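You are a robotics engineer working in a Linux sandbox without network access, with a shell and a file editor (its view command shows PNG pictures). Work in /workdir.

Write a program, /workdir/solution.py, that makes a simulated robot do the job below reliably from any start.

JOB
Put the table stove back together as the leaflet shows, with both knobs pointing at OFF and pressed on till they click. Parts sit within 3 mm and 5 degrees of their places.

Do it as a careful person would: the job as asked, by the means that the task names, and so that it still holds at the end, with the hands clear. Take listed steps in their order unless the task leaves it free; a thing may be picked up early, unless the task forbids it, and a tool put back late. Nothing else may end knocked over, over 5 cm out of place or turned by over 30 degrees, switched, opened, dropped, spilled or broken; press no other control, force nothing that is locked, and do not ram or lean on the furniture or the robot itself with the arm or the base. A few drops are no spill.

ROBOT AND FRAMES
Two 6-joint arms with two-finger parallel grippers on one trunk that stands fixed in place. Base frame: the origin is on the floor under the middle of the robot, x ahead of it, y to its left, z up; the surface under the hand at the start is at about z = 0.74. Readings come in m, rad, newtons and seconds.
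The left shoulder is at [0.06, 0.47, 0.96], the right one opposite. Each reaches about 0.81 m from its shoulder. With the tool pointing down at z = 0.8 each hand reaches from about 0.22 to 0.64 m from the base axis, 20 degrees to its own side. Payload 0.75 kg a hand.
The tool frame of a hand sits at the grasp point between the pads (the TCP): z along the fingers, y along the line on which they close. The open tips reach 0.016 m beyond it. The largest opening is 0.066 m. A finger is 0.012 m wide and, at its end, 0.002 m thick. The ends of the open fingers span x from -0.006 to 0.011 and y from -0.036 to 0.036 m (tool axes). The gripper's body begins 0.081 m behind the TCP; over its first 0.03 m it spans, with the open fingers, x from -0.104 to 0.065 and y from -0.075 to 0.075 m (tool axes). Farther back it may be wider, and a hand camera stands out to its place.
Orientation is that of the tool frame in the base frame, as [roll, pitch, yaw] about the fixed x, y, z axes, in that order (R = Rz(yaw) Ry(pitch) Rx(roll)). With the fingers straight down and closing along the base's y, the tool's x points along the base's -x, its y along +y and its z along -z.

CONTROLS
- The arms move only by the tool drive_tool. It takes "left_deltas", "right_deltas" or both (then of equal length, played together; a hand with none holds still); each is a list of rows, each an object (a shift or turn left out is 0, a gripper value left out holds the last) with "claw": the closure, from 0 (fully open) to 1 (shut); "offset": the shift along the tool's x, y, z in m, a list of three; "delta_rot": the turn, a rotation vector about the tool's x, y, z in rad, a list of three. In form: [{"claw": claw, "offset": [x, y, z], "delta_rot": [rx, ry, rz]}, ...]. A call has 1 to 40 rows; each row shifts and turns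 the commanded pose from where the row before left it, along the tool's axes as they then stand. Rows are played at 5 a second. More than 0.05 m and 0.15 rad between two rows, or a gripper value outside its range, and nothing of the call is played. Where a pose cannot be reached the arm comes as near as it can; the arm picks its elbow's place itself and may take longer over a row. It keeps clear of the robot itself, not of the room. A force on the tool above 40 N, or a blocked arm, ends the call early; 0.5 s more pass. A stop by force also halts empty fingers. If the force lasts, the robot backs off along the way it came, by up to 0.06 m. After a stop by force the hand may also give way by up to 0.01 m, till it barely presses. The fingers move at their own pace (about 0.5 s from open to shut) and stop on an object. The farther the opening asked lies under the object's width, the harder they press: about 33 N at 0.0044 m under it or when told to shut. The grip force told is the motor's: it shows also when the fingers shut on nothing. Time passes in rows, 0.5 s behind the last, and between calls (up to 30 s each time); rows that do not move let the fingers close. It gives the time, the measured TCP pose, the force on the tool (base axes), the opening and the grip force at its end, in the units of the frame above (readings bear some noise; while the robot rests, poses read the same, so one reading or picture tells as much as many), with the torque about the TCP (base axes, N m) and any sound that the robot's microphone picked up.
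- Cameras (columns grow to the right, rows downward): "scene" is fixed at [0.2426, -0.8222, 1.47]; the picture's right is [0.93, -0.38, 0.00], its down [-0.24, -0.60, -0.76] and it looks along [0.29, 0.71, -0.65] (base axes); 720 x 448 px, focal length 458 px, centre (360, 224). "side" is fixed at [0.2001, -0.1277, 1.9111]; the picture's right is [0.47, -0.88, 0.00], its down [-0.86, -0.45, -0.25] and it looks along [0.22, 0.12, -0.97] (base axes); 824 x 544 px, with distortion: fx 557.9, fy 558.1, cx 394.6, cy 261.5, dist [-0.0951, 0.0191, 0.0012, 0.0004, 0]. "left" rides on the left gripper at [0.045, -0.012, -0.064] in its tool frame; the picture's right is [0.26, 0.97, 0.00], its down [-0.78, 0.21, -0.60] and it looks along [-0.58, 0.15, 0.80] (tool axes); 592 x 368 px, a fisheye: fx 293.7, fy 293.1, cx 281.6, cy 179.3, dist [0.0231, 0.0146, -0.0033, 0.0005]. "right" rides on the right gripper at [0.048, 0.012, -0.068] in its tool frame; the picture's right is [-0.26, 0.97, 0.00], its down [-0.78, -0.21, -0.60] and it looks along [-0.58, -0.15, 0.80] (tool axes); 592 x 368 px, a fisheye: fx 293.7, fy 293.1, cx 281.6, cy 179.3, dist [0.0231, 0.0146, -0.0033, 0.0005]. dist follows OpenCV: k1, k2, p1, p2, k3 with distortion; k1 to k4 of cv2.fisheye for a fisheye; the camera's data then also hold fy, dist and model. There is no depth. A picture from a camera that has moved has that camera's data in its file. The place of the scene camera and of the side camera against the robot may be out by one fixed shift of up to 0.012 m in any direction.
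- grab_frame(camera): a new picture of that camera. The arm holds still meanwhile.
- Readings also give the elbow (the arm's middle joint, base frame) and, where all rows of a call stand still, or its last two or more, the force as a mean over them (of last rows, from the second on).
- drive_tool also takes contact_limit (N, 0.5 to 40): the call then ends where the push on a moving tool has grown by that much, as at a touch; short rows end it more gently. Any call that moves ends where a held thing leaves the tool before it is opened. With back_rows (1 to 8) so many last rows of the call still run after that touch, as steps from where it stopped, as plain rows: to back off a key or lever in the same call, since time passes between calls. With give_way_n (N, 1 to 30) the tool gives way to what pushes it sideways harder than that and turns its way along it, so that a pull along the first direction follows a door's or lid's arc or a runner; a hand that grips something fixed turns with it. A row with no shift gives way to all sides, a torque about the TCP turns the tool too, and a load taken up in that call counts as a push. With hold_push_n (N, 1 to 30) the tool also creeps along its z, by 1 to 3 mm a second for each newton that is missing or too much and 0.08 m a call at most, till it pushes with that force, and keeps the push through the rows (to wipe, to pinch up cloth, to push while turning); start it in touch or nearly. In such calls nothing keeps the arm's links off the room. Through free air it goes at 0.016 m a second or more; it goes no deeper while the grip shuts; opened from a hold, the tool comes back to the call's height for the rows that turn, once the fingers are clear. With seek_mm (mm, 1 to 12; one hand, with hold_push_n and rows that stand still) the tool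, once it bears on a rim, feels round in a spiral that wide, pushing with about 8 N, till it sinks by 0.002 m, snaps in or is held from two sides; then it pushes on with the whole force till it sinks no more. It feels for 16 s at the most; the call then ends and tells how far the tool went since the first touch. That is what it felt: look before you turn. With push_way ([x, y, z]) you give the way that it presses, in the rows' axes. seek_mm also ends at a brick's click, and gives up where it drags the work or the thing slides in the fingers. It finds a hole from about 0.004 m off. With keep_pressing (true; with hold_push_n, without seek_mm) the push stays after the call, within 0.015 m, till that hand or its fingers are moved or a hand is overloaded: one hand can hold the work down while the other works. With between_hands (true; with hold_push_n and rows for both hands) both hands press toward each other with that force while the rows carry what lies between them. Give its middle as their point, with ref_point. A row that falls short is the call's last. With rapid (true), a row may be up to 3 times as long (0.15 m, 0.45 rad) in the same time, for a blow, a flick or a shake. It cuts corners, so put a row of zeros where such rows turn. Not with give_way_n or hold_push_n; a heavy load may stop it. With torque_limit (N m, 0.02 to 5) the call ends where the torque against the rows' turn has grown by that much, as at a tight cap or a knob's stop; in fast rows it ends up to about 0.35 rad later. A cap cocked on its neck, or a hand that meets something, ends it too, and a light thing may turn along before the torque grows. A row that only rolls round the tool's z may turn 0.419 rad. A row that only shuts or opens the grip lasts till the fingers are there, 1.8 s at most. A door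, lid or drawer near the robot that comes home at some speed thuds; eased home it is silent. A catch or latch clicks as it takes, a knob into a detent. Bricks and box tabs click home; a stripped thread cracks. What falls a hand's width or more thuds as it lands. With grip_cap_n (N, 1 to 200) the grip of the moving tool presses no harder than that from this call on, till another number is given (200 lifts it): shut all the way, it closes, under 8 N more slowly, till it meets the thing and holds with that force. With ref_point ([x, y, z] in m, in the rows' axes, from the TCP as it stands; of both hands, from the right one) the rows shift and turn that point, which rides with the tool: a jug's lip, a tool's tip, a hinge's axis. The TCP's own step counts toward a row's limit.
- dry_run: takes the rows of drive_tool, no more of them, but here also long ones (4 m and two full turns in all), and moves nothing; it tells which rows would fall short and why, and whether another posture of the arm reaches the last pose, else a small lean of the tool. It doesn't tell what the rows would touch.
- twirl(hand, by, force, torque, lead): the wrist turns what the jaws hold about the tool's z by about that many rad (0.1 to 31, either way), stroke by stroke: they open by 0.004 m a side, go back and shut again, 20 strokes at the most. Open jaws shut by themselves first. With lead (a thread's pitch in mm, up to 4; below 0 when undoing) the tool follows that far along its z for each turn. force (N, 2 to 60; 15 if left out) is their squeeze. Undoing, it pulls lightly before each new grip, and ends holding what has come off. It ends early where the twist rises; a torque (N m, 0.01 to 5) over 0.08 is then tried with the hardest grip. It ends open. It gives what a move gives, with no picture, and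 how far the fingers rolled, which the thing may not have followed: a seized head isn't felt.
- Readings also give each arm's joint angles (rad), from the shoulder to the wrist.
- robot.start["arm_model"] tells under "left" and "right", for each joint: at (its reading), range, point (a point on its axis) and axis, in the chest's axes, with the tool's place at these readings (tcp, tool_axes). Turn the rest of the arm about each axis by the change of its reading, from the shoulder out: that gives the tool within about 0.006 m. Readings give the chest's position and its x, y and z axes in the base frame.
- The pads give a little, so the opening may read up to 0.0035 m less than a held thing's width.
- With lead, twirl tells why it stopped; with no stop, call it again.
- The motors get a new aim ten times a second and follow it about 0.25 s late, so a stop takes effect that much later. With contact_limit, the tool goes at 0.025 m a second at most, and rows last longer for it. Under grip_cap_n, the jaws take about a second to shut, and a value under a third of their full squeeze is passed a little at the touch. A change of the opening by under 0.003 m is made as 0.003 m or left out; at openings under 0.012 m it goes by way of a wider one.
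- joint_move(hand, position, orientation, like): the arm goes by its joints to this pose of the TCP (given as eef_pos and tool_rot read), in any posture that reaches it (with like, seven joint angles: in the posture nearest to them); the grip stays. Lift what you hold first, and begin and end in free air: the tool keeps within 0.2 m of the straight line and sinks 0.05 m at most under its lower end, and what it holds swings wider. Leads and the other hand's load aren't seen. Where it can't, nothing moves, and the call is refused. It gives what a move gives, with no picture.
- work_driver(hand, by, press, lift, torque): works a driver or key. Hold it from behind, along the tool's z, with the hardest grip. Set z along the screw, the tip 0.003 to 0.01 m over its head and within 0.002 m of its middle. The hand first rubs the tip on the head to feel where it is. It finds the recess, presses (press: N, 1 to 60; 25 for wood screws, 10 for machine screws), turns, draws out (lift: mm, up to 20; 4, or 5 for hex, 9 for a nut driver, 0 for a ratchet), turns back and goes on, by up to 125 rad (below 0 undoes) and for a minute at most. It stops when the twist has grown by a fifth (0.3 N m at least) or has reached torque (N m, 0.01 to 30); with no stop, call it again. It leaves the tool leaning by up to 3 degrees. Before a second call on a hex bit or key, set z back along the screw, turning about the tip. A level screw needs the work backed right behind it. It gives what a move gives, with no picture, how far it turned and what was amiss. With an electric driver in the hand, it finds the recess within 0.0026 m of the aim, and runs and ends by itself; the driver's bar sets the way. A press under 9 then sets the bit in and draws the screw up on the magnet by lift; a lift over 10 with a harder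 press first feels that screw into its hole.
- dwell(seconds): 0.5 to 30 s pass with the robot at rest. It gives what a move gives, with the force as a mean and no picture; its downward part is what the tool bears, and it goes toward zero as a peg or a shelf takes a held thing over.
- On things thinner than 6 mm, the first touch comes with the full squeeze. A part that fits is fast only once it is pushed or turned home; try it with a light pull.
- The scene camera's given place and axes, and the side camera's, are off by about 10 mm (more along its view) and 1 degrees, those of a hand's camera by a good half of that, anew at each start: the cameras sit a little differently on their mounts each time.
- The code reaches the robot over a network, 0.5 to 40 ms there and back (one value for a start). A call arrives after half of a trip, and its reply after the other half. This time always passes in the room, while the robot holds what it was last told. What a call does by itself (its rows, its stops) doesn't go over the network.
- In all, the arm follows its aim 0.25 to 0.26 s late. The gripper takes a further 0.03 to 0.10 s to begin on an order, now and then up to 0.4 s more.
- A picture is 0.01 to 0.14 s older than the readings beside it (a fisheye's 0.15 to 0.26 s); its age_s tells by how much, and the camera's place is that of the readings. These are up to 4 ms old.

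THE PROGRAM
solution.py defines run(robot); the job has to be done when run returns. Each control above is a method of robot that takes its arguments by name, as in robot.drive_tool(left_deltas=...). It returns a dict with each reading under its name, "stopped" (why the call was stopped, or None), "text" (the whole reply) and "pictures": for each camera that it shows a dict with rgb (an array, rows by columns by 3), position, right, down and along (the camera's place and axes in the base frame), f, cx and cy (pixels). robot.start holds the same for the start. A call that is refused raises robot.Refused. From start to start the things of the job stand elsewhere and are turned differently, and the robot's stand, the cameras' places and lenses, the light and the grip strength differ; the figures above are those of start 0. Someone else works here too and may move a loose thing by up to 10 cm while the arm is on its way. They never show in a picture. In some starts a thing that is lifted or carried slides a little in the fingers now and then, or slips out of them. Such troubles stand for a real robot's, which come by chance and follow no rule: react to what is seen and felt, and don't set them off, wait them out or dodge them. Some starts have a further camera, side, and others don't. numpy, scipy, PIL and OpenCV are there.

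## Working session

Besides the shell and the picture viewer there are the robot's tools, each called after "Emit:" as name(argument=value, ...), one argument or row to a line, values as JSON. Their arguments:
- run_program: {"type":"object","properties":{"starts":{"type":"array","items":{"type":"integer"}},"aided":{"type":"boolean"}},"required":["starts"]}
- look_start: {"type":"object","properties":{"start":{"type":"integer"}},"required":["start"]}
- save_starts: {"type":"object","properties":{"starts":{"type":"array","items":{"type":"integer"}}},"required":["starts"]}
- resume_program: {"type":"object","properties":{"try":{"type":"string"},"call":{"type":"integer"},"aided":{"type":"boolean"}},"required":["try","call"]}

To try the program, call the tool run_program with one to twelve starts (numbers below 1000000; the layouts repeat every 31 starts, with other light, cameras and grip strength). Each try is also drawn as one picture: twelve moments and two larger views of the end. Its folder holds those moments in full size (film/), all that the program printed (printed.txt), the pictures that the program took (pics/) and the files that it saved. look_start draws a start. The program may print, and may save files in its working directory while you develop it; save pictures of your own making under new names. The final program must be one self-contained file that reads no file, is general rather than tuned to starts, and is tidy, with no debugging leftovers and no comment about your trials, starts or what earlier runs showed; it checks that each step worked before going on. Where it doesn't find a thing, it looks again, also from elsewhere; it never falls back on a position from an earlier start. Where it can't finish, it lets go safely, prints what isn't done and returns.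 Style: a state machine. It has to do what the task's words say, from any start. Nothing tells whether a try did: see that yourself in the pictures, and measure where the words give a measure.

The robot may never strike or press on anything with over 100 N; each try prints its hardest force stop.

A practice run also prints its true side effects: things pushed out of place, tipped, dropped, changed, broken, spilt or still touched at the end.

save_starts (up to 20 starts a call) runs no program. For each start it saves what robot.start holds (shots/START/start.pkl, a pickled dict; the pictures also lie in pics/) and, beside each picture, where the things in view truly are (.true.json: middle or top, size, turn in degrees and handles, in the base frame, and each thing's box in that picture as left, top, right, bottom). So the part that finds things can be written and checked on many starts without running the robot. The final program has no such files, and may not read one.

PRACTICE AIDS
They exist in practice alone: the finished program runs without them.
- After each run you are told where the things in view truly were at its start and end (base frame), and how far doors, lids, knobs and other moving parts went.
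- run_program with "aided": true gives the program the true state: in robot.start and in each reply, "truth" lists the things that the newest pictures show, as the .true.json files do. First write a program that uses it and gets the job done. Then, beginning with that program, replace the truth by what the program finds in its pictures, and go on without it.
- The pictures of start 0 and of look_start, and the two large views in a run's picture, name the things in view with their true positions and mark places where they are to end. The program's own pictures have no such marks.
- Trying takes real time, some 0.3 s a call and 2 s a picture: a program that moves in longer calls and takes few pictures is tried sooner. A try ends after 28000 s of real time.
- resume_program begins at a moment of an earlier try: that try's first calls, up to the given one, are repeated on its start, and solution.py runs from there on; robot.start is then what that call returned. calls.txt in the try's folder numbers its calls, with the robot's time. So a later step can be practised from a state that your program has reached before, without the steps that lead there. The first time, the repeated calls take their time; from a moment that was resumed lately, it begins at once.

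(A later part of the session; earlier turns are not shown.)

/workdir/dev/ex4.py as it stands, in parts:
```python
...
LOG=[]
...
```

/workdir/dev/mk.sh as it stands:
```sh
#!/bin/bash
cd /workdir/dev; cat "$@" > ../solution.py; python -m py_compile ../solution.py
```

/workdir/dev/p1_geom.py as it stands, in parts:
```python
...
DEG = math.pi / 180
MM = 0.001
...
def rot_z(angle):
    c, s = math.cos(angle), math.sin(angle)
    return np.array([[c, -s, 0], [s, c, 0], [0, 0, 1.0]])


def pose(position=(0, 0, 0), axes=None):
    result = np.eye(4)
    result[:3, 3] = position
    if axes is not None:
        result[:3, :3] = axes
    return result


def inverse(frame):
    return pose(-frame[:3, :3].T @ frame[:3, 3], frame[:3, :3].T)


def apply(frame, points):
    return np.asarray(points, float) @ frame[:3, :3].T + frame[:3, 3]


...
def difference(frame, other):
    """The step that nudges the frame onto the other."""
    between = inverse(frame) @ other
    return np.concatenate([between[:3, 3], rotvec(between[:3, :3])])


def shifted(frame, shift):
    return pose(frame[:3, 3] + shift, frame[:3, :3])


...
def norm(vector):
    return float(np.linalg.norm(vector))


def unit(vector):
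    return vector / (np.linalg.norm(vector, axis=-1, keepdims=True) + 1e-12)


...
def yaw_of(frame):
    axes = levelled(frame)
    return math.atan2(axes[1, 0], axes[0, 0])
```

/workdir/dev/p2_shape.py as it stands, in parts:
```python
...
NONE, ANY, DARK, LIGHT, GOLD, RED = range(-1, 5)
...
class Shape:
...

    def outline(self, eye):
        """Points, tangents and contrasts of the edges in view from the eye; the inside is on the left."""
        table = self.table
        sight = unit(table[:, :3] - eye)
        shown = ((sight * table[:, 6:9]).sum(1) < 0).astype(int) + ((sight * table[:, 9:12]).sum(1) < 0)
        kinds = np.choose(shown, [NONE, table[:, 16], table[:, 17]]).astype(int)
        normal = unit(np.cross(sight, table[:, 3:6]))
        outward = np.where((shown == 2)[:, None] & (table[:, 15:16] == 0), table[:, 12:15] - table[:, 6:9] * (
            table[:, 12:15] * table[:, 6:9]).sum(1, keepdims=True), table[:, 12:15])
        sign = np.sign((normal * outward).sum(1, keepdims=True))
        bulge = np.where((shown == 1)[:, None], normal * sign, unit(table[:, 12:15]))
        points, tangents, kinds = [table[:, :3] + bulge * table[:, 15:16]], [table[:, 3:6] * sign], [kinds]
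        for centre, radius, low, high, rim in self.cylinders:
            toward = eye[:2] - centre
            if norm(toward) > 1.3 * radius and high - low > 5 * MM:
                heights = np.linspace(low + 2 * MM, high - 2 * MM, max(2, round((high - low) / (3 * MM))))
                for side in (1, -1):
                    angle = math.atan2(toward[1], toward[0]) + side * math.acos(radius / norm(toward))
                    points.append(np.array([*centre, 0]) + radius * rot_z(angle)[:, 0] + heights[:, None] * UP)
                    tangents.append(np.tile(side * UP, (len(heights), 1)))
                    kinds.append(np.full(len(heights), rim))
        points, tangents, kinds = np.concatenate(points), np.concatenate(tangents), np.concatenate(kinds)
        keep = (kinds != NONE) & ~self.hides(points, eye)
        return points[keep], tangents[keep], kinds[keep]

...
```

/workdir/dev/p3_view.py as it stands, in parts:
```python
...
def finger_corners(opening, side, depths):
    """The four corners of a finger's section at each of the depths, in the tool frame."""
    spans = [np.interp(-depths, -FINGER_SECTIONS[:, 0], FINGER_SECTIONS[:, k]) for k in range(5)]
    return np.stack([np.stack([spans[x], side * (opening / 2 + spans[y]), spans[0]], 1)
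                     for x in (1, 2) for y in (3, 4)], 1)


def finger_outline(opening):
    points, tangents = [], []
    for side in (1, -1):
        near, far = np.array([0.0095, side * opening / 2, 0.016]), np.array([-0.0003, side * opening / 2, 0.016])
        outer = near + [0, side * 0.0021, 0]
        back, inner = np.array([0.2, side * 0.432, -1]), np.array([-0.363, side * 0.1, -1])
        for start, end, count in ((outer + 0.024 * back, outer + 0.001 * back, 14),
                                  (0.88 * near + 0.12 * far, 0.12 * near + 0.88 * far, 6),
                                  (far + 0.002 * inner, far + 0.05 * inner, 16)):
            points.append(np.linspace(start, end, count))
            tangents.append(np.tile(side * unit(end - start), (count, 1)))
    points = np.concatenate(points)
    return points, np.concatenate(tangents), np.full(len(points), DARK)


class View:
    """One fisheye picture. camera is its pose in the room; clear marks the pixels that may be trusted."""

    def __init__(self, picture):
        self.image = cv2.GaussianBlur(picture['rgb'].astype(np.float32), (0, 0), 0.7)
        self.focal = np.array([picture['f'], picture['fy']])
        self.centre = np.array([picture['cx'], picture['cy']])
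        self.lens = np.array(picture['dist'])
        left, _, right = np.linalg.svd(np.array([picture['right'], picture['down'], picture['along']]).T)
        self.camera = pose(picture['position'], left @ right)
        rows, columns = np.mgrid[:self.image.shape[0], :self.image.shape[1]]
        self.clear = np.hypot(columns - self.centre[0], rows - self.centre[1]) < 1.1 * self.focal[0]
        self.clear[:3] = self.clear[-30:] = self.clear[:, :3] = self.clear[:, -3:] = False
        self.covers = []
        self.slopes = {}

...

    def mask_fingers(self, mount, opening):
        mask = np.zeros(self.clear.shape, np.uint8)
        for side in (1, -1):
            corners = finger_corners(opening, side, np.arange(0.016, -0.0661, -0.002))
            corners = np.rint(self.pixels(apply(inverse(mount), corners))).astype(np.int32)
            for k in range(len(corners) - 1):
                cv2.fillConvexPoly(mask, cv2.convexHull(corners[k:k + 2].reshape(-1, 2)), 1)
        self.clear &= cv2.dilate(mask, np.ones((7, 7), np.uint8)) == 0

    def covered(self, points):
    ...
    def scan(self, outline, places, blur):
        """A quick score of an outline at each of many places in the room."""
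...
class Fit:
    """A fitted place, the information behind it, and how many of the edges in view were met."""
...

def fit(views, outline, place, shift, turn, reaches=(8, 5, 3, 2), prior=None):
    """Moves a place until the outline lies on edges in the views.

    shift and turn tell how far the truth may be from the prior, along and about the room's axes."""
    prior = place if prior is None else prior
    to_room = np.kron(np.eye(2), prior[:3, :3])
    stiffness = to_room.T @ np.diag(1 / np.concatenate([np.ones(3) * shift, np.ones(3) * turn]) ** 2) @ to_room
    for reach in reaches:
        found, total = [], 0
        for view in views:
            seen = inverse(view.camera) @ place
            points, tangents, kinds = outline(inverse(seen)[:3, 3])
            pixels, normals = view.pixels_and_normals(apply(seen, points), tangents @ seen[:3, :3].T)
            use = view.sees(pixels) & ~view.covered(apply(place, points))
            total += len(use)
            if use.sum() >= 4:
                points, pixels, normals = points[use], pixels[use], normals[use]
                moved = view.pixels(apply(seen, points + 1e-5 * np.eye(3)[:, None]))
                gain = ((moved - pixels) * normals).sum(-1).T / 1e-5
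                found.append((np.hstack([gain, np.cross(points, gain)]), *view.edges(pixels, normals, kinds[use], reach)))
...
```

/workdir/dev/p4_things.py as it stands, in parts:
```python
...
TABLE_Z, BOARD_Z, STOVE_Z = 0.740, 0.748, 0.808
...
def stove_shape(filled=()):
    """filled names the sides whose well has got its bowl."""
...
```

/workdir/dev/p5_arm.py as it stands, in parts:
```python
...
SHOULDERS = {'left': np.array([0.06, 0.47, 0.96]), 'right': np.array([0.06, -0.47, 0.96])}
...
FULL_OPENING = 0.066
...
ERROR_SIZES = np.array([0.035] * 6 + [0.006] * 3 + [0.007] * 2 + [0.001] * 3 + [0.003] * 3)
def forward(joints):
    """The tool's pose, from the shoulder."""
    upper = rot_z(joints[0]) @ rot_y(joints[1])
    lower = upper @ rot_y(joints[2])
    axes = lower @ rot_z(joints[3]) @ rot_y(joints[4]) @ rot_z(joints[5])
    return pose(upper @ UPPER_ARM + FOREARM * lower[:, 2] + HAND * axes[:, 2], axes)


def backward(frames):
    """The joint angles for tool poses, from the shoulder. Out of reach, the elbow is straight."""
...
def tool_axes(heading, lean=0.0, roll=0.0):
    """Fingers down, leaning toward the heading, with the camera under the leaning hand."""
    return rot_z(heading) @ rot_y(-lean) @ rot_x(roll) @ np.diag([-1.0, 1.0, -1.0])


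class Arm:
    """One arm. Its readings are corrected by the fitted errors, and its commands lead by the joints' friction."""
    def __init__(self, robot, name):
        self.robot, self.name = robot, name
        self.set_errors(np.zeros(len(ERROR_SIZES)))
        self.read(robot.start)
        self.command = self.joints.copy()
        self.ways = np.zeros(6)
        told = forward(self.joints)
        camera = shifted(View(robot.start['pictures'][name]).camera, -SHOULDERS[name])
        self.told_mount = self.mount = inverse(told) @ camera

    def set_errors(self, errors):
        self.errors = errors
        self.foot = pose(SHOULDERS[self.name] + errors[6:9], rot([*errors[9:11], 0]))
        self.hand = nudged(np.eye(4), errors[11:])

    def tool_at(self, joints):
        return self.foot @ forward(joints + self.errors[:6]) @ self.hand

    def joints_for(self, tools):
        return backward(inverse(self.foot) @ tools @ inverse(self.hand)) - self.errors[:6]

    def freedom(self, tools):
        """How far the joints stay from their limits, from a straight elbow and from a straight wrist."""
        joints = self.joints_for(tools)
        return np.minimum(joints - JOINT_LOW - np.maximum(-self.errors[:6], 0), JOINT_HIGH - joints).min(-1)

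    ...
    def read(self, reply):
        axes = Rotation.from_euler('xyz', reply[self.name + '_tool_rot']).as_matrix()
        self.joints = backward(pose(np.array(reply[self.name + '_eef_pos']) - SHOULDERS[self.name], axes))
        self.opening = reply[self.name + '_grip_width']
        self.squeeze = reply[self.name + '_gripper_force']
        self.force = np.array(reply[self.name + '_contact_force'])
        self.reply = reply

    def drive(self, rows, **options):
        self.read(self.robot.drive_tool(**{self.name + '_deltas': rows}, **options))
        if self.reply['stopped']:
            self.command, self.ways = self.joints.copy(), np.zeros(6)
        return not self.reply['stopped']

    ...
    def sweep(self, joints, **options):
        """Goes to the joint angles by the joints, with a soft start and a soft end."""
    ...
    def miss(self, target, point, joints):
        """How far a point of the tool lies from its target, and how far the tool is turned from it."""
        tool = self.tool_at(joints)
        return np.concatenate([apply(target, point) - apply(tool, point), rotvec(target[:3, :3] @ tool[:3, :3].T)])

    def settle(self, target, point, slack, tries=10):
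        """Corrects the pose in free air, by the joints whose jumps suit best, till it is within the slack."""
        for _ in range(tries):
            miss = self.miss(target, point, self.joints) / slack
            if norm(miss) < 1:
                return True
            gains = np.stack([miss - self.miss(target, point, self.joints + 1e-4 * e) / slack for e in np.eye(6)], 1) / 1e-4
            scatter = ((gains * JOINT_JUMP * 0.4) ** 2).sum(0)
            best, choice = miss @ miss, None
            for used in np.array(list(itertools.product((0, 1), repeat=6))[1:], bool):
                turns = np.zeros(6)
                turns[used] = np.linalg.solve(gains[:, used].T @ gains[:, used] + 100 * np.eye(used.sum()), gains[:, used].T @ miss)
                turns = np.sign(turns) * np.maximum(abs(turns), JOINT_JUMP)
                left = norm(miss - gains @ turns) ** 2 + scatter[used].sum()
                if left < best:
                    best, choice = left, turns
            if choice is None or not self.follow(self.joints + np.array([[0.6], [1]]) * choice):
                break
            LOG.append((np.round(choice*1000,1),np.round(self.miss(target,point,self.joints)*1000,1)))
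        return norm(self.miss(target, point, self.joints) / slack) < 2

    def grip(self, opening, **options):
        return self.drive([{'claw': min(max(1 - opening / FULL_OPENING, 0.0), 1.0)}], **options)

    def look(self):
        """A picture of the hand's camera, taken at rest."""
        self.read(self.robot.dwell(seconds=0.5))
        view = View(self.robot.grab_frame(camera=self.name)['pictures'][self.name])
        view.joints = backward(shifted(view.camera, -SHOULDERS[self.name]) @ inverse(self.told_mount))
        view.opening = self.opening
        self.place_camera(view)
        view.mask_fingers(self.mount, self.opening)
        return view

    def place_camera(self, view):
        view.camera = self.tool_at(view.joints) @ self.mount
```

```bash
cd /workdir; python - <<'E'
import pickle,numpy as np,glob
np.set_printoptions(suppress=True,precision=1,linewidth=170,formatter={'float':lambda v:f'{v:5.1f}'})
L=pickle.load(open(sorted(glob.glob('runs/*/log.pkl'))[-1],'rb'))
for l in L[:45]: print(*(l or ''))
E
```

```text
[  0.0   0.0  -6.0   0.0   0.0   0.0] [ -1.0   0.1   0.3  -4.0   4.8   1.3]

[  0.0   7.1   0.0   0.0   0.0   0.0] [ -0.1   0.9   1.7   3.0  -3.8   3.0]
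[  0.0  -4.0   0.0   0.0   0.0   0.0] [ -0.1   1.1   1.8   3.0  -6.1   5.0]
[  2.5  -4.3   0.0   0.0   0.0   0.0] [  1.8   0.0   1.5   2.0 -10.2   7.0]
[ -2.5   0.0  -6.0   0.0   0.0  -9.0] [ -1.0  -1.3  -1.7  -4.2   0.0   0.9]
[  0.0   0.0   6.1   0.0   0.0   0.0] [ -0.2  -0.4   1.1  -2.1  -3.4   2.0]

[  0.0   8.1   0.0   0.0   0.0   0.0] [ -0.2   2.1   2.0   4.4  -2.1   0.1]
[  3.4  -4.8   0.0   0.0   0.0   0.0] [  0.9  -0.5   2.0   4.3   0.7  -6.6]
[ -2.5  -4.0   0.0   0.0   0.0   0.0] [  0.6  -0.3   1.8   5.7   2.1  -6.3]
[  0.0  -4.0   0.0   0.0   0.0   9.0] [ -0.0   0.8   1.0   2.2  -0.0   0.1]

[  0.0   0.0   0.0  -8.1   0.0   0.0] [  1.2  -1.0  -0.3  -4.4  -6.2   1.1]
[  0.0   0.0   0.0  -8.6   0.0   0.0] [  0.6  -0.6   0.7   3.5   0.6  -9.7]
[ -2.5   0.0   0.0   0.0   0.0   9.0] [  1.1   0.3   0.9   5.3  -3.1  -0.5]
[  0.0   0.0   0.0   0.0  -7.0   0.0] [  1.0   0.8   1.1   6.3  -3.0   8.6]
[  0.0   0.0   0.0   0.0  -7.0  -9.0] [ -1.1  -0.0   0.8   2.1   7.4   3.3]
[  0.0  -4.0   0.0   0.0   7.0   0.0] [ -1.6  -0.0  -0.3  -3.3   8.3   2.6]
[  2.5   0.0   0.0   0.0   7.0   0.0] [ -0.5  -0.5  -0.5   0.2   7.0  -1.9]
[  0.0   4.0   0.0   0.0   0.0   0.0] [  0.7  -0.0   0.4   3.1   2.5  -1.7]
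[  0.0  -4.0   0.0   0.0   0.0   0.0] [  0.7   0.3  -0.1   4.1   2.7  -3.5]

[  0.0   4.1   0.0   0.0   0.0   0.0] [  0.5  -0.2  -0.2  -0.4  -5.7  -2.4]

[  0.0   4.0   0.0   7.0   0.0  -9.0] [  1.1  -1.0   2.0   3.6  -2.4  -1.3]
[ -2.6  -4.0   0.0   0.0   0.0   0.0] [  0.4   1.0   2.7   5.9  -5.1   0.7]
[  0.0  -5.9   0.0   0.0   0.0   0.0] [ -0.4   1.1   1.2  -0.6  -5.1   2.3]
[  0.0  -4.0   0.0   7.9   0.0 -10.0] [ -0.2   1.7  -0.3   1.1  -4.8   3.2]
[  0.0   0.0   0.0   8.2  -7.0  -9.5] [  0.6   0.5  -0.7  -3.6  -8.7  -2.5]

[ -3.7   0.0   0.0   0.0   0.0   0.0] [  0.4  -0.3   0.2  -3.4  -5.5  -3.9]

[ -2.5   5.0   0.0   0.0   0.0  -9.1] [ -0.4   0.6   0.9  -0.0  -3.6   8.7]
[  0.0   0.0   0.0   0.0   0.0  -9.0] [ -0.4   0.5   1.2  -0.0  -3.6   2.7]

[  0.0   6.3   0.0   7.0   0.0  -9.0] [ -0.2  -0.2   0.3  -7.4  -2.9   6.0]

[  7.0   0.0   0.0 -18.6   0.0  21.0] [  0.8  -0.7   0.4   2.0   8.6   0.8]
[  0.0   0.0   0.0  -7.0   0.0   9.0] [  0.5  -0.3   0.5   0.1   9.3  11.0]
[  0.0   0.0   0.0   0.0   0.0  -9.0] [  0.2  -0.4   0.4   1.5  12.5   5.8]

[  0.0   0.0 -11.6   7.0   0.0   0.0] [ -0.2   1.4   1.4   2.2   2.8  -1.9]
[  0.0  -4.0   0.0   7.0   0.0   0.0] [ -0.1  -0.4  -2.4  -6.3   1.1  -0.6]
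[  0.0   4.0   0.0   0.0   0.0   0.0] [ -0.5  -0.8  -2.6 -10.6   5.3  -0.6]
```

```bash
cd /workdir/dev; cat > ex5.py <<'E'
import pickle
def run(robot):
    rng=np.random.default_rng(1)
    L,R=Arm(robot,'left'),Arm(robot,'right')
    L.sweep(L.joints_for(pose([0.3,0.45,1.05],tool_axes(0))))
    a=R; log=[]
    def note(tag): log.append((tag,a.command.copy(),a.joints,np.array(a.reply['right_joint angles'])[[0,1,3,4,5,6]],a.force,np.array(a.reply['right_moment']),a.reply['time']))
    def raw(cmds):
        rows=[]; before=forward(a.command)
        for c in cmds:
            st=difference(before,forward(c)); before=forward(c); rows.append({'offset':st[:3].tolist(),'delta_rot':st[3:].tolist()})
        a.command=cmds[-1].copy(); a.drive(rows)
    T=pose([.55,-.12,.9],tool_axes(.6,.3))
    a.sweep(a.joints_for(T)); note('sweep')
    for k in range(3): a.read(robot.dwell(seconds=0.5)); note('dwell')
    for k in range(2): raw([a.command]); note('zero')
    for j in (0,1,2,4):
        for d in [1]*7+[-1]*9:
            raw([a.command+np.eye(6)[j]*d*(.005 if j==1 else .003)]); note(f'J{j+1}{d:+d}')
            if rng.random()<.2: a.read(robot.dwell(seconds=1)); note('dwell')
    pickle.dump(log,open('log.pkl','wb'))
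E
./mk.sh p1_geom.py p2_shape.py p3_view.py p4_things.py p5_arm.py ex5.py
```

```text
(no output)
```

Emit:
run_program(
  starts=[3],
  aided=true,
)

```text
start 3: the program ran to its end; ended at 78 s after 83 calls; force stops 0; side effects: none; picture: runs/010_start3/film.png
truly, at the start (base frame, m): table stove middle [0.56, 0.0, 0.782], turned -90.0 degrees; drip bowl middle [0.398, 0.449, 0.757], turned 95.0 degrees; pan support middle [0.594, 0.458, 0.767], turned -95.0 degrees; small burner middle [0.338, 0.235, 0.76], turned -15.0 degrees; small burner cap middle [0.314, 0.14, 0.751], turned -68.0 degrees; drip bowl middle [0.41, -0.365, 0.757], turned -90.0 degrees; pan support middle [0.598, -0.365, 0.767], turned -45.0 degrees; large burner middle [0.368, -0.198, 0.768], turned 88.0 degrees; large burner cap middle [0.365, -0.09, 0.755], turned -90.0 degrees; stove knob middle [0.365, 0.031, 0.762], turned -125.0 degrees; stove knob middle [0.365, -0.031, 0.762], turned -55.0 degrees; narrow white board middle [0.365, 0.0, 0.744], turned -90.0 degrees; long white board middle [0.509, 0.384, 0.744], turned -85.0 degrees; long grey board middle [0.51, -0.365, 0.744], turned -90.0 degrees
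truly, at the end (base frame, m): table stove middle [0.56, 0.0, 0.782], turned -90.0 degrees; drip bowl middle [0.398, 0.449, 0.757], turned 95.0 degrees; pan support middle [0.594, 0.458, 0.767], turned -95.0 degrees; small burner middle [0.338, 0.235, 0.76], turned -15.0 degrees; small burner cap middle [0.314, 0.14, 0.751], turned -68.0 degrees; drip bowl middle [0.41, -0.365, 0.757], turned -90.0 degrees; pan support middle [0.598, -0.365, 0.767], turned -45.0 degrees; large burner middle [0.368, -0.198, 0.768], turned 88.0 degrees; large burner cap middle [0.365, -0.09, 0.755], turned -90.0 degrees; stove knob middle [0.365, 0.031, 0.762], turned -125.0 degrees; stove knob middle [0.365, -0.031, 0.762], turned -55.0 degrees; narrow white board middle [0.365, 0.0, 0.744], turned -90.0 degrees; long grey board middle [0.51, -0.365, 0.744], turned -90.0 degrees; stove leaflet middle [0.815, 0.015, 0.873], turned -91.0 degrees; long white board middle [0.509, 0.384, 0.744], turned -85.0 degrees; white cake box right front ear middle [0.411, 0.649, 0.741], turned to -0.0 degrees (shut 90.0, open 0.0)
truly, parts that move: white cake box right front ear turns from 90 (shut) to 0 (open) degrees: -0 at the start, -0 to -0 on the way, -0 at the end; white cake box right side turns from 90 (shut) to 0 (open) degrees: -0 at the start, -0 to -0 on the way, -0 at the end
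```

```bash
cd /workdir; python - <<'E'
import pickle,numpy as np,glob
np.set_printoptions(suppress=True,precision=1,linewidth=170,formatter={'float':lambda v:f'{v:.1f}'})
L=pickle.load(open(sorted(glob.glob('runs/*/log.pkl'))[-1],'rb'))
q0=L[0][2]; r0=L[0][3]
print((L[0][1]-q0)*1e3)
for t,c,q,r,f,m,tm in L: print(t,(q-q0)*1e3,np.rint((r-r0)*1e3).astype(int))
E
```

```text
[-5.3 2.3 -1.6 -7.3 -6.4 -7.3]
sweep [0.0 0.0 0.0 0.0 0.0 0.0] [0 0 0 0 0 0]
dwell [-0.2 0.7 -1.4 0.1 0.6 -0.2] [0 0 0 0 0 0]
dwell [-0.3 1.1 -2.0 0.1 0.9 -0.4] [ 0  2 -2  0  0  0]
dwell [-0.4 1.4 -2.9 0.1 1.5 -0.5] [ 0  2 -2  0  0  0]
zero [-0.9 0.1 -0.1 1.3 -2.0 -1.5] [ 0  2 -2  0  0  0]
zero [-1.3 1.7 -2.4 1.5 -1.3 -1.9] [ 0  2 -2  0  0  0]
J1+1 [-1.0 1.1 -1.8 -1.8 0.7 -4.0] [-2  2 -2 -1  1 -4]
J1+1 [-0.7 3.5 -5.8 -3.7 4.5 -3.8] [-2  2 -3 -3  1 -4]
J1+1 [-0.9 1.9 -2.6 -1.8 0.7 -3.9] [-2  3 -3 -3  1 -4]
dwell [-0.8 2.8 -4.4 -1.5 1.8 -4.9] [ 0  3 -3 -3  1 -4]
J1+1 [2.6 3.0 -4.2 -1.3 1.3 -5.6] [ 4  3 -5 -3  1 -4]
J1+1 [3.1 3.4 -5.2 -1.5 1.9 -5.0] [ 4  3 -5 -1  1 -4]
J1+1 [8.8 3.1 -5.4 -1.7 2.4 -4.3] [ 9  3 -5 -1  1 -4]
J1+1 [10.8 3.2 -5.6 -1.7 2.5 -4.2] [11  3 -5 -1  1 -4]
J1-1 [10.9 3.6 -5.9 -1.7 2.4 -4.1] [11  3 -5 -1  1 -4]
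J1-1 [10.5 4.2 -6.4 0.6 2.2 -5.5] [11  5 -5 -1  1 -4]
J1-1 [10.7 4.1 -6.2 0.9 2.2 -6.5] [11  5 -7  0  1 -7]
dwell [10.6 5.2 -7.9 0.9 2.7 -6.5] [11  5 -7  0  1 -7]
J1-1 [8.4 5.0 -7.9 1.6 2.9 -9.0] [ 9  5 -7  0  3 -9]
J1-1 [5.0 4.6 -6.5 1.7 1.9 -9.4] [ 5  5 -7  0  3 -9]
J1-1 [1.5 7.2 -11.6 1.6 6.5 -8.9] [ 2  5 -9  2  3 -9]
J1-1 [-3.4 5.3 -7.8 4.4 2.5 -11.9] [ -3   5  -9   4   3 -12]
J1-1 [-3.9 8.1 -16.1 -4.7 12.2 -10.3] [ -3   7 -14  -5  10  -9]
J1-1 [-4.8 9.3 -16.6 -5.1 11.5 -9.1] [ -5   9 -16  -5  10  -9]
J2+1 [-6.1 9.0 -14.0 -4.9 0.2 -10.5] [ -5   9 -14  -5   1  -9]
dwell [-6.2 10.0 -13.0 -4.8 1.2 -10.5] [ -5   9 -10  -5   0  -9]
J2+1 [-7.1 8.6 -5.4 -2.9 -7.1 -10.3] [-7  9 -7 -3 -6 -9]
J2+1 [-7.3 15.9 -6.2 0.5 0.4 -11.0] [-7 16 -7 -1  1 -9]
J2+1 [-7.1 17.7 -6.5 0.0 -5.1 -9.7] [-7 17 -3  0 -7 -9]
J2+1 [-7.2 24.4 -4.8 -3.2 2.6 -7.3] [-7 24 -5 -5  3 -7]
J2+1 [-7.3 31.6 -5.7 -0.2 4.2 -6.7] [-7 31 -7 -1  5 -7]
J2+1 [-7.3 32.6 -8.1 -0.4 0.6 -6.7] [-7 31 -7  0  0 -7]
J2-1 [-7.2 32.7 -8.0 -0.3 3.5 -6.6] [-7 33 -7  0  3 -7]
J2-1 [-7.4 33.4 -11.0 -0.4 1.8 -6.8] [-7 33 -9  0  0 -7]
J2-1 [-7.6 33.3 -11.0 -0.2 5.7 -6.9] [ -7  33 -10   0   5  -7]
J2-1 [-7.4 33.4 -13.4 -2.7 1.1 -5.7] [ -7  33 -10  -1  -2  -7]
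J2-1 [-7.3 32.0 -9.8 -2.6 2.0 -5.7] [ -7  33 -10  -1   3  -7]
J2-1 [-7.0 31.5 -16.4 -2.8 7.0 -5.4] [ -7  33 -17  -1   8  -7]
dwell [-7.9 30.9 -12.2 1.5 -1.6 -7.2] [ -7  31 -14   0   0  -7]
J2-1 [-8.2 31.0 -12.8 2.0 0.9 -8.6] [ -7  31 -14   0   0  -7]
J2-1 [-7.8 30.7 -12.8 -0.2 10.2 -7.1] [ -7  31 -14   0  10  -7]
J2-1 [-8.4 24.1 -12.6 1.3 3.5 -6.6] [ -9  24 -14   0   5  -7]
dwell [-8.6 23.6 -13.2 1.4 3.6 -6.8] [ -9  24 -14   0   5  -7]
J3+1 [-8.3 23.8 -14.9 1.3 5.1 -6.5] [ -9  24 -14   0   5  -7]
J3+1 [-7.9 22.5 -13.2 -1.1 4.7 -5.1] [ -9  23 -14   0   5  -7]
J3+1 [-7.9 22.4 -13.5 -1.1 5.2 -5.1] [ -9  23 -14   0   5  -7]
J3+1 [-8.5 18.5 1.0 -0.9 -4.4 -5.8] [-9 17  2  0 -4 -7]
J3+1 [-8.4 17.8 2.3 -0.7 4.0 -5.7] [-9 17  2  0  5 -7]
dwell [-8.5 17.8 0.9 -0.6 5.4 -5.8] [-9 17  2  0  5 -7]
J3+1 [-8.5 17.5 1.1 -0.7 4.6 -5.7] [-9 17  2  0  3 -7]
J3+1 [-8.9 15.9 12.4 -0.5 -4.1 -6.3] [-9 17 11  0 -2 -7]
J3-1 [-9.1 16.6 10.6 -0.4 -1.1 -6.5] [-9 16 11  0  0 -7]
dwell [-9.2 15.0 12.6 -0.4 -3.5 -6.6] [-9 16 11  0  0 -7]
J3-1 [-9.3 14.9 10.1 -0.3 3.1 -6.7] [-9 16  9  0  3 -7]
J3-1 [-9.0 16.0 -0.2 -0.5 10.3 -6.3] [-9 16  0  0 10 -7]
J3-1 [-9.3 15.9 -1.1 -3.2 6.4 -7.3] [-9 16  0 -3  5 -7]
J3-1 [-9.1 14.6 -0.6 -2.4 0.1 -7.6] [-9 16 -2 -1  0 -7]
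J3-1 [-9.4 15.6 -5.5 -2.3 4.0 -7.9] [-9 16 -3 -1  3 -7]
J3-1 [-9.7 14.6 -7.2 -1.1 4.8 -8.8] [-9 16 -7 -1  7 -7]
J3-1 [-9.9 15.4 -17.0 1.8 5.7 -9.2] [ -9  16 -16   0   5  -7]
J3-1 [-9.9 15.6 -20.8 1.8 9.2 -9.3] [ -9  16 -19   2   8  -7]
J5+1 [-9.9 16.0 -22.6 1.8 10.6 -9.2] [-10  14 -19   2   8  -7]
dwell [-10.0 14.3 -20.8 1.8 8.5 -9.3] [-10  14 -21   2   8  -7]
J5+1 [-10.0 15.3 -23.3 1.8 12.0 -9.4] [-10  14 -21   2   8  -7]
J5+1 [-10.1 14.0 -20.9 1.8 10.9 -9.5] [-10  14 -19   2  10  -7]
J5+1 [-10.0 15.1 -22.9 1.6 16.8 -8.3] [-10  14 -19   2  13  -7]
J5+1 [-10.0 13.7 -18.8 1.6 12.2 -8.3] [-10  14 -17   2  12  -7]
dwell [-10.1 13.3 -18.5 1.6 12.2 -8.4] [-10  12 -17   2  12  -7]
J5+1 [-10.1 13.4 -18.7 1.7 14.3 -8.4] [-10  12 -17   2  13  -7]
J5+1 [-10.8 11.7 -12.7 1.9 13.1 -9.1] [-10  12 -12   2  13  -7]
dwell [-10.5 13.3 -16.8 2.0 21.5 -8.9] [-10  12 -14   2  19  -7]
J5-1 [-10.5 11.6 -13.5 1.9 18.0 -8.9] [-10  12 -14   2  19  -7]
dwell [-10.5 11.7 -14.8 1.6 19.1 -7.8] [-10  12 -14   2  19  -7]
J5-1 [-10.6 12.7 -17.3 -0.2 22.7 -8.0] [-10  12 -14   0  19  -7]
J5-1 [-10.6 10.7 -16.5 -0.4 18.0 -7.9] [-10  12 -19  -1  20  -7]
J5-1 [-10.8 11.0 -17.9 -1.9 18.1 -9.5] [-10  10 -19  -3  19  -7]
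J5-1 [-11.1 11.7 -19.8 1.9 13.2 -9.5] [-10  10 -19   0  13  -7]
J5-1 [-10.9 12.2 -21.4 -2.6 14.4 -7.3] [-10  10 -19  -3  13  -7]
J5-1 [-11.2 11.6 -24.3 3.6 9.6 -9.5] [-10  10 -23   2   8  -7]
dwell [-10.6 11.9 -25.0 -0.7 8.2 -8.0] [-10  10 -23  -1   7  -7]
J5-1 [-10.9 11.9 -25.5 -0.7 8.6 -8.3] [-10  10 -23  -1   7  -7]
J5-1 [-10.9 10.8 -23.6 -3.4 3.9 -9.0] [-10  10 -23  -3   3  -7]
```

```bash
cd /workdir/dev
python - <<'E'
s=open('p5_arm.py').read()
s=s.replace("            LOG.append((np.round(choice*1000,1),np.round(self.miss(target,point,self.joints)*1000,1)))\n","")
open('p5_arm.py','w').write(s)
s=open('p2_shape.py').read()
s=s.replace('''    def outline(self, eye):
        """Points, tangents and contrasts of the edges in view from the eye; the inside is on the left."""
        table = self.table
''','''    def outline(self, view, place):
        """Points, tangents and contrasts of the edges that face the camera; the inside is on the left."""
        table, eye = self.table, apply(inverse(place), view.camera[:3, 3])
''')
open('p2_shape.py','w').write(s)
s=open('p3_view.py').read()
a=s.index("def finger_outline"); b=s.index("class View:")
s=s[:a]+'''class Fingers:
    """The outline of the fingers, by which a camera's place on its hand is found."""

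    @staticmethod
    def outline(view, _):
        points, tangents = [], []
        for side in (1, -1):
            near, far = (np.array([x, side * view.opening / 2, 0.016]) for x in (0.0095, -0.0003))
            outer = near + [0, side * 0.0021, 0]
            back, inner = np.array([0.2, side * 0.432, -1]), np.array([-0.363, side * 0.1, -1])
            for start, end, count in ((outer + 0.024 * back, outer + 0.001 * back, 14),
                                      (0.88 * near + 0.12 * far, 0.12 * near + 0.88 * far, 6),
                                      (far + 0.002 * inner, far + 0.05 * inner, 16)):
                points.append(np.linspace(start, end, count))
                tangents.append(np.tile(side * unit(end - start), (count, 1)))
        points = np.concatenate(points)
        return points, np.concatenate(tangents), np.full(len(points), DARK)


'''+s[b:]
s=s.replace("    def __init__(self, picture):\n","    def __init__(self, picture, opening):\n        self.opening = opening\n")
s=s.replace('''        self.clear = np.hypot(columns - self.centre[0], rows - self.centre[1]) < 1.1 * self.focal[0]
        self.clear[:3] = self.clear[-30:] = self.clear[:, :3] = self.clear[:, -3:] = False
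''','''        self.field = np.hypot(columns - self.centre[0], rows - self.centre[1]) < 1.1 * self.focal[0]
        self.field[:3] = self.field[-30:] = self.field[:, :3] = self.field[:, -3:] = False
        self.clear = self.field
''')
s=s.replace("def mask_fingers(self, mount, opening):","def mask_fingers(self, mount):").replace("finger_corners(opening, side, np.arange","finger_corners(self.opening, side, np.arange")
s=s.replace("        self.clear &= cv2.dilate(mask, np.ones((7, 7), np.uint8)) == 0\n","        self.clear = self.field & (cv2.dilate(mask, np.ones((7, 7), np.uint8)) == 0)\n")
s=s.replace("def fit(views, outline, place,","def fit(views, shape, place,").replace("Moves a place until the outline lies on edges in the views.","Moves a place until the shape's outline lies on edges in the views.")
s=s.replace("outline(inverse(seen)[:3, 3])","shape.outline(view, place)")
s+='''

def grid(frame, xs, ys, zs=(0,), yaws=(0,)):
    """The frame, shifted along the room's axes and turned about the vertical in all of these ways."""
    shifts = np.stack(np.meshgrid(xs, ys, zs), -1).reshape(-1, 3)
    places = np.repeat([pose(frame[:3, 3], rot_z(yaw) @ frame[:3, :3]) for yaw in yaws], len(shifts), 0)
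    places[:, :3, 3] += np.tile(shifts, (len(yaws), 1))
    return places


def span(reach, step):
    count = round(reach / step)
    return np.arange(-count, count + 1) * step


def peaks(places, scores, count, apart):
    """The best places that lie apart from one another."""
    found, scores = [], scores.copy()
    while len(found) < count and scores.max() > 0:
        found.append(places[scores.argmax()])
        scores[np.linalg.norm(places[:, :3, 3] - found[-1][:3, 3], axis=1) < apart] = 0
    return found
'''
open('p3_view.py','w').write(s)
s=open('p5_arm.py').read()
a=s.index("        told = forward(self.joints)"); b=s.index("    def set_errors")
s=s[:a]+'''        camera = View(robot.start['pictures'][name], self.opening).camera
        self.told_mount = self.mount = inverse(forward(self.joints)) @ shifted(camera, -SHOULDERS[name])

'''+s[b:]
a=s.index("    def look(self)")
s=s[:a]+'''    def look(self):
        """A picture of the hand's camera, taken at rest."""
        self.read(self.robot.dwell(seconds=0.5))
        return self.view_of(self.robot.grab_frame(camera=self.name))

    def view_of(self, reply):
        view = View(reply['pictures'][self.name], self.opening)
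        view.joints = backward(shifted(view.camera, -SHOULDERS[self.name]) @ inverse(self.told_mount))
        self.place_camera(view)
        return view

    def place_camera(self, view):
        view.camera = self.tool_at(view.joints) @ self.mount
        view.mask_fingers(self.mount)

    def find_mount(self, views):
        """Fits the camera's place on the hand to the fingers in the views."""
        for view in views:
            view.camera, view.clear = np.eye(4), view.field
        told = inverse(self.told_mount)
        places = grid(told, span(0.012, 0.0015), span(0.012, 0.0015), span(0.02, 0.002))
        scores = sum(view.scan(Fingers.outline(view, told), places, 2) for view in views[:3])
        fits = [fit(views, Fingers, place, 0.006, 0.007, (6, 4, 3, 2, 2), told) for place in peaks(places, scores, 4, 0.003)]
        best = max(fits, key=lambda found: found.met, default=Fit(told))
        self.mount = inverse(best.place)
        for view in views:
            self.place_camera(view)
        return best.quality > 0.6
'''
open('p5_arm.py','w').write(s)
E
cat > p6_room.py <<'E'


# ---------------------------------------------------------------------------
# Keeping the hands clear of things
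# ---------------------------------------------------------------------------

BODY_POINTS = np.array([(x, y, z) for z in (-81, -111) for x in np.linspace(-104, 65, 8) for y in np.linspace(-75, 75, 7)
                        if z == -81 or abs(y) == 75 or x in (-104, 65)]
                       + [(x, y, -62) for x in (35, 62) for y in (-25, 0, 25)]
                       + [(60 * math.cos(k), 60 * math.sin(k), z) for z in (-155, -200) for k in range(6)]) * MM
GAZE_START, GAZE = np.array([0.0475, 0, -0.0675]), unit(np.array([-0.42, 0, 0.9]))


def finger_points(opening):
    depths = np.array([16, 10, 3, -5, -14, -24, -36, -50, -64]) * MM
    return np.concatenate([finger_corners(opening, side, depths).reshape(-1, 3) for side in (1, -1)])


def carried(tools, points):
    """The points as each of the tool poses carries them."""
    return points @ tools[..., :3, :3].swapaxes(-1, -2) + tools[..., None, :3, 3]


def distance_to(frame, points, low, high, radius=None):
    """How far the points are from a box, or from a cylinder between two heights; below 0 inside it."""
    local = apply(inverse(frame), points)
    if radius is None:
        beyond = np.maximum(np.array(low) - local, local - np.array(high))
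    else:
        beyond = np.stack([np.hypot(local[..., 0], local[..., 1]) - radius,
                           np.maximum(low - local[..., 2], local[..., 2] - high)], -1)
    return np.linalg.norm(np.maximum(beyond, 0), axis=-1) + np.minimum(beyond.max(-1), 0)


def stove_distance(stove, points):
    """How far the points are from the stove and from the leaflet that stands behind it."""
    return np.minimum(distance_to(stove, points, (-0.132, -0.237, -0.1), (0.132, 0.237, 0)),
                      distance_to(stove, points, (0.165, -0.22, -0.1), (0.4, 0.22, 0.2)))


# ---------------------------------------------------------------------------
# Finding the stove, and the arms' errors from pictures of it
# ---------------------------------------------------------------------------

def search_stove(view, shape, guess, reach, turn):
    """The best fit of the stove within that reach and turn of a guess."""
    step = max(0.005, reach / 30)
    places = grid(guess, span(reach, step), span(reach, step), yaws=span(turn, 2.5 * DEG))
    outline = [column[::2] for column in shape.outline(view, guess)]
    starts = peaks(places, view.scan(outline, places, 4), 5, 0.012)
    fits = [fit([view], shape, place, 0.03, 0.07, (16, 12, 9, 7, 5, 3, 2, 2)) for place in starts]
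    return max(fits, key=lambda found: found.met, default=Fit(guess))


def calibrate(arms, sightings, stove):
    """Sets the arms' errors so that all sightings (arm, joints, stove from the camera, its information)
    agree on one level stove. Gives that stove and the worst disagreement, in standard deviations."""
    size = len(ERROR_SIZES)
    state = np.concatenate([arm.errors for arm in arms] + [stove[:2, 3], [yaw_of(stove)]])
    stiffness = np.concatenate([1 / ERROR_SIZES ** 2 for _ in arms] + [np.zeros(3)])

    def adopt(values):
        for k, arm in enumerate(arms):
            arm.set_errors(values[k * size:(k + 1) * size])
        place = pose([*values[-3:-1], STOVE_Z], rot_z(values[-1]))
        return place, np.array([difference(place, arm.tool_at(joints) @ arm.mount @ seen)
                                for arm, joints, seen, _ in sightings])

    floor = np.diag([0.0004 ** 2] * 3 + [0.001 ** 2] * 3)
    weights = np.array([np.linalg.inv(0.5 * np.linalg.inv(sighting[3] + np.eye(6)) + floor) for sighting in sightings])
    trust = np.ones(len(sightings))
    for _ in range(5):
        misses = adopt(state)[1]
        gains = np.stack([adopt(state + 1e-6 * e)[1] - misses for e in np.eye(len(state))], -1) / 1e-6
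        weighted = gains.swapaxes(1, 2) @ weights * trust[:, None, None]
        state = state - np.linalg.solve((weighted @ gains).sum(0) + np.diag(stiffness + 1e-6),
                                        (weighted @ misses[..., None]).sum(0)[:, 0] + stiffness * state)
        stove, misses = adopt(state)
        squares = np.einsum('ni,nij,nj->n', misses, weights, misses)
        trust = 1 / (1 + squares / 40)
    return stove, np.sqrt(squares / 6)
E
cat > ex6.py <<'E'
import pickle,time
def gaze(arm,stove,aim,heading,lean,distance):
    side=1 if arm.name=='left' else -1
    opts=[(h,l,d) for h in span(60*DEG,10*DEG) for l in np.arange(-10,41,5)*DEG for d in (0,.03,.06)]
    T=[]
    for h,l,d in opts:
        axes=tool_axes(heading+h,l); T.append(pose(aim-axes@(GAZE_START+(distance+d)*GAZE),axes))
    T=np.array(T); o=np.array(opts)
    P=carried(T,np.vstack([BODY_POINTS,finger_points(FULL_OPENING)]))
    room=np.minimum(stove_distance(stove,P).min(1),P[...,2].min(1)-0.82)
    cost=abs(o[:,0])+2*abs(o[:,1]-lean)+5*o[:,2]+20*np.maximum(0.2-arm.freedom(T),0)+200*np.maximum(0.04-room,0)
    return T[cost.argmin()]
def run(robot):
    np.set_printoptions(suppress=True,precision=1,linewidth=170)
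    arms=[Arm(robot,n) for n in ('left','right')]; shape=stove_shape(); log=[]
    views={a.name:[a.view_of(robot.start)] for a in arms}; raw={a.name:[(robot.start['pictures'][a.name],a.opening)] for a in arms}
    def look(a):
        a.read(robot.dwell(seconds=0.5)); r=robot.grab_frame(camera=a.name); raw[a.name].append((r['pictures'][a.name],a.opening)); views[a.name].append(a.view_of(r)); return views[a.name][-1]
    sight=[]; stove=pose([.58,0,STOVE_Z]); out=''
    for a in arms:
        ok=a.find_mount(views[a.name]); f=search_stove(views[a.name][0],shape,stove,0.2,15*DEG); out+=f'{ok} {f.quality:.2f}/{f.met} '
        if f.quality>.6 and f.met>60: sight.append((a,views[a.name][0].joints,inverse(views[a.name][0].camera)@f.place,f.information))
    if not sight:
        st=[t for t in robot.start['truth'] if t['name']=='table stove'][0]; stove=pose([*st['centre'][:2],STOVE_Z]); out+='NO START '
    else: stove,_=calibrate(arms,sight,sight[0][0].tool_at(sight[0][1])@sight[0][0].mount@sight[0][2])
    park=lambda a:a.sweep(a.joints_for(pose([0.3,SHOULDERS[a.name][1],1.03],tool_axes(0))))
    park(arms[1])
    for a in arms:
        s=1 if a.name=='left' else -1
        for k,(x,y,h,l,d) in enumerate([(-40,60,-20,0,300),(-30,80,-60,20,240),(-20,80,5,30,220),(-20,100,-95,25,320),(-90,60,-10,15,340)]):
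            a.grip(0.033 if k in(0,2) else FULL_OPENING)
            a.sweep(a.joints_for(gaze(a,stove,apply(stove,[x*MM,s*y*MM,0]),s*h*DEG,l*DEG,d*MM))); v=look(a)
            if k==0: a.find_mount(views[a.name])
            f=search_stove(v,shape,stove,0.05,7*DEG); out+=f'{f.quality:.2f}/{f.met} '
            if f.quality>.6 and f.met>60: sight.append((a,v.joints,inverse(v.camera)@f.place,f.information)); stove,z=calibrate(arms,sight,stove)
        a.find_mount(views[a.name]); stove,z=calibrate(arms,sight,stove)
        for x,y,h,l,d in [(-200,60,-20,-5,260),(-210,220,0,-5,260),(-160,420,0,-5,320),(70,420,0,0,320)]:
            aim=apply(stove,[x*MM,s*y*MM,BOARD_Z-STOVE_Z]); a.sweep(a.joints_for(gaze(a,stove,aim,s*h*DEG,l*DEG,d*MM))); look(a)
        park(a)
    print(out); print(z,stove[:2,3]*1000,yaw_of(stove)/DEG)
    pickle.dump(dict(raw=raw,stove=stove,arms={a.name:(a.errors,a.mount,a.told_mount) for a in arms}),open('survey.pkl','wb'))
E
./mk.sh p1_geom.py p2_shape.py p3_view.py p4_things.py p5_arm.py p6_room.py ex6.py
```

```text
(no output)
```

Emit:
run_program(
  starts=[1,2],
  aided=true,
)

```text
start 1: the program ran to its end; ended at 113 s after 67 calls; force stops 0; side effects: none; picture: runs/011_start1/film.png
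truly, at the start (base frame, m): table stove middle [0.56, 0.0, 0.782], turned -90.0 degrees; drip bowl middle [0.364, 0.4, 0.757], turned -98.0 degrees; pan support middle [0.641, 0.361, 0.767], turned 2.0 degrees; small burner middle [0.325, 0.242, 0.76], turned 127.0 degrees; small burner cap middle [0.348, 0.137, 0.755], turned -19.0 degrees; drip bowl middle [0.41, -0.365, 0.757], turned -90.0 degrees; pan support middle [0.642, -0.352, 0.767], turned -91.0 degrees; large burner middle [0.391, -0.234, 0.763], turned -135.0 degrees; large burner cap middle [0.371, -0.086, 0.755], turned -89.0 degrees; stove knob middle [0.368, 0.035, 0.762], turned -124.0 degrees; stove knob middle [0.37, -0.027, 0.762], turned -54.0 degrees; narrow white board middle [0.369, 0.004, 0.744], turned -89.0 degrees; long grey board middle [0.51, -0.365, 0.744], turned -90.0 degrees; long white board middle [0.508, 0.381, 0.744], turned -88.0 degrees
truly, at the end (base frame, m): table stove middle [0.56, 0.0, 0.782], turned -90.0 degrees; drip bowl middle [0.364, 0.4, 0.757], turned -98.0 degrees; pan support middle [0.641, 0.361, 0.767], turned 2.0 degrees; small burner middle [0.325, 0.242, 0.76], turned 127.0 degrees; small burner cap middle [0.348, 0.137, 0.755], turned -19.0 degrees; drip bowl middle [0.41, -0.365, 0.757], turned -90.0 degrees; pan support middle [0.642, -0.352, 0.767], turned -91.0 degrees; large burner middle [0.391, -0.234, 0.763], turned -135.0 degrees; large burner cap middle [0.371, -0.086, 0.755], turned -89.0 degrees; stove knob middle [0.368, 0.035, 0.762], turned -124.0 degrees; stove knob middle [0.37, -0.027, 0.762], turned -54.0 degrees; white cake box right front ear middle [0.411, 0.65, 0.741], turned to -0.0 degrees (shut 90.0, open 0.0); long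 white board middle [0.508, 0.381, 0.744], turned -88.0 degrees; long grey board middle [0.51, -0.365, 0.744], turned -90.0 degrees; white cake box right side middle [0.518, 0.65, 0.741], turned to -0.0 degrees (shut 90.0, open 0.0); white cake box inner wall middle [0.358, 0.76, 0.741], turned to -0.0 degrees (shut 90.0, open 0.0)
truly, parts that move: white cake box right side turns from 90 (shut) to 0 (open) degrees: -0 at the start, -0 to -0 on the way, -0 at the end; white cake box right front ear turns from 90 (shut) to 0 (open) degrees: -0 at the start, -0 to -0 on the way, -0 at the end; white cake box inner wall turns from 90 (shut) to 0 (open) degrees: -0 at the start, -0 to -0 on the way, -0 at the end; white cake box right back ear turns from 90 (shut) to 0 (open) degrees: 0 at the start, 0 to 0 on the way, 0 at the end
True 0.96/93 True 0.99/96 1.00/96 0.97/169 0.96/108 0.92/215 0.97/147 0.98/98 0.95/155 0.95/111 0.76/177 0.96/138 
[0.9 0.9 0.7 0.6 0.7 0.4 1.2 0.7 0.3 0.4 0.4 0.5] [555.2   5.7] 0.42587867605977214

start 2: the program ran to its end; ended at 113 s after 67 calls; force stops 0; side effects: none; picture: runs/011_start2/film.png
truly, at the start (base frame, m): table stove middle [0.61, -0.05, 0.782], turned -90.0 degrees; drip bowl middle [0.479, 0.446, 0.757], turned -162.0 degrees; pan support middle [0.753, 0.387, 0.765], turned 125.0 degrees; small burner middle [0.407, 0.186, 0.76], turned 140.0 degrees; small burner cap middle [0.366, 0.051, 0.751], turned -133.0 degrees; drip bowl middle [0.46, -0.415, 0.757], turned -90.0 degrees; pan support middle [0.648, -0.415, 0.767], turned -45.0 degrees; large burner middle [0.403, -0.298, 0.766], turned -151.0 degrees; large burner cap middle [0.415, -0.14, 0.755], turned -90.0 degrees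; stove knob middle [0.415, -0.019, 0.762], turned -125.0 degrees; stove knob middle [0.415, -0.081, 0.762], turned -55.0 degrees; narrow white board middle [0.415, -0.05, 0.744], turned -90.0 degrees; long white board middle [0.599, 0.339, 0.744], turned -99.0 degrees
truly, at the end (base frame, m): table stove middle [0.61, -0.05, 0.782], turned -90.0 degrees; drip bowl middle [0.479, 0.446, 0.757], turned -162.0 degrees; pan support middle [0.753, 0.387, 0.765], turned 125.0 degrees; small burner middle [0.407, 0.186, 0.76], turned 140.0 degrees; small burner cap middle [0.366, 0.051, 0.751], turned -133.0 degrees; drip bowl middle [0.46, -0.415, 0.757], turned -90.0 degrees; pan support middle [0.648, -0.415, 0.767], turned -45.0 degrees; large burner middle [0.403, -0.298, 0.766], turned -151.0 degrees; large burner cap middle [0.415, -0.14, 0.755], turned -90.0 degrees; stove knob middle [0.415, -0.019, 0.762], turned -125.0 degrees; stove knob middle [0.415, -0.081, 0.762], turned -55.0 degrees; white cake box right front ear middle [0.461, 0.6, 0.741], turned to -0.0 degrees (shut 90.0, open 0.0); white cake box inner wall middle [0.408, 0.71, 0.741], turned to -0.0 degrees (shut 90.0, open 0.0); long grey board middle [0.56, -0.415, 0.744], turned -90.0 degrees; white cake box wall top middle [0.435, 0.71, 0.741], turned to -0.0 degrees (shut 90.0, open 0.0); white cake box front wall middle [0.462, 0.71, 0.741], turned to -0.0 degrees (shut 90.0, open 0.0)
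truly, parts that move: white cake box right side turns from 90 (shut) to 0 (open) degrees: -0 at the start, -0 to -0 on the way, -0 at the end; white cake box right front ear turns from 90 (shut) to 0 (open) degrees: -0 at the start, -0 to -0 on the way, -0 at the end; white cake box inner wall turns from 90 (shut) to 0 (open) degrees: -0 at the start, -0 to -0 on the way, -0 at the end; white cake box right back ear turns from 90 (shut) to 0 (open) degrees: 0 at the start, 0 to 0 on the way, 0 at the end; white cake box right lid wing turns from 90 (shut) to 0 (open) degrees: 0 at the start, 0 to 0 on the way, 0 at the end; white cake box wall top turns from 90 (shut) to 0 (open) degrees: -0 at the start, -0 to -0 on the way, -0 at the end; white cake box front wall turns from 90 (shut) to 0 (open) degrees: -0 at the start, -0 to -0 on the way, -0 at the end
True 0.94/97 True 0.96/130 0.94/107 0.95/159 0.92/131 0.89/212 0.95/143 1.00/96 0.95/165 0.94/97 0.69/159 0.96/149 
[0.9 0.6 0.4 0.6 0.7 0.5 0.8 0.7 0.5 0.4 0.6 0.6] [613.  -54.3] -0.4409821134923698
```

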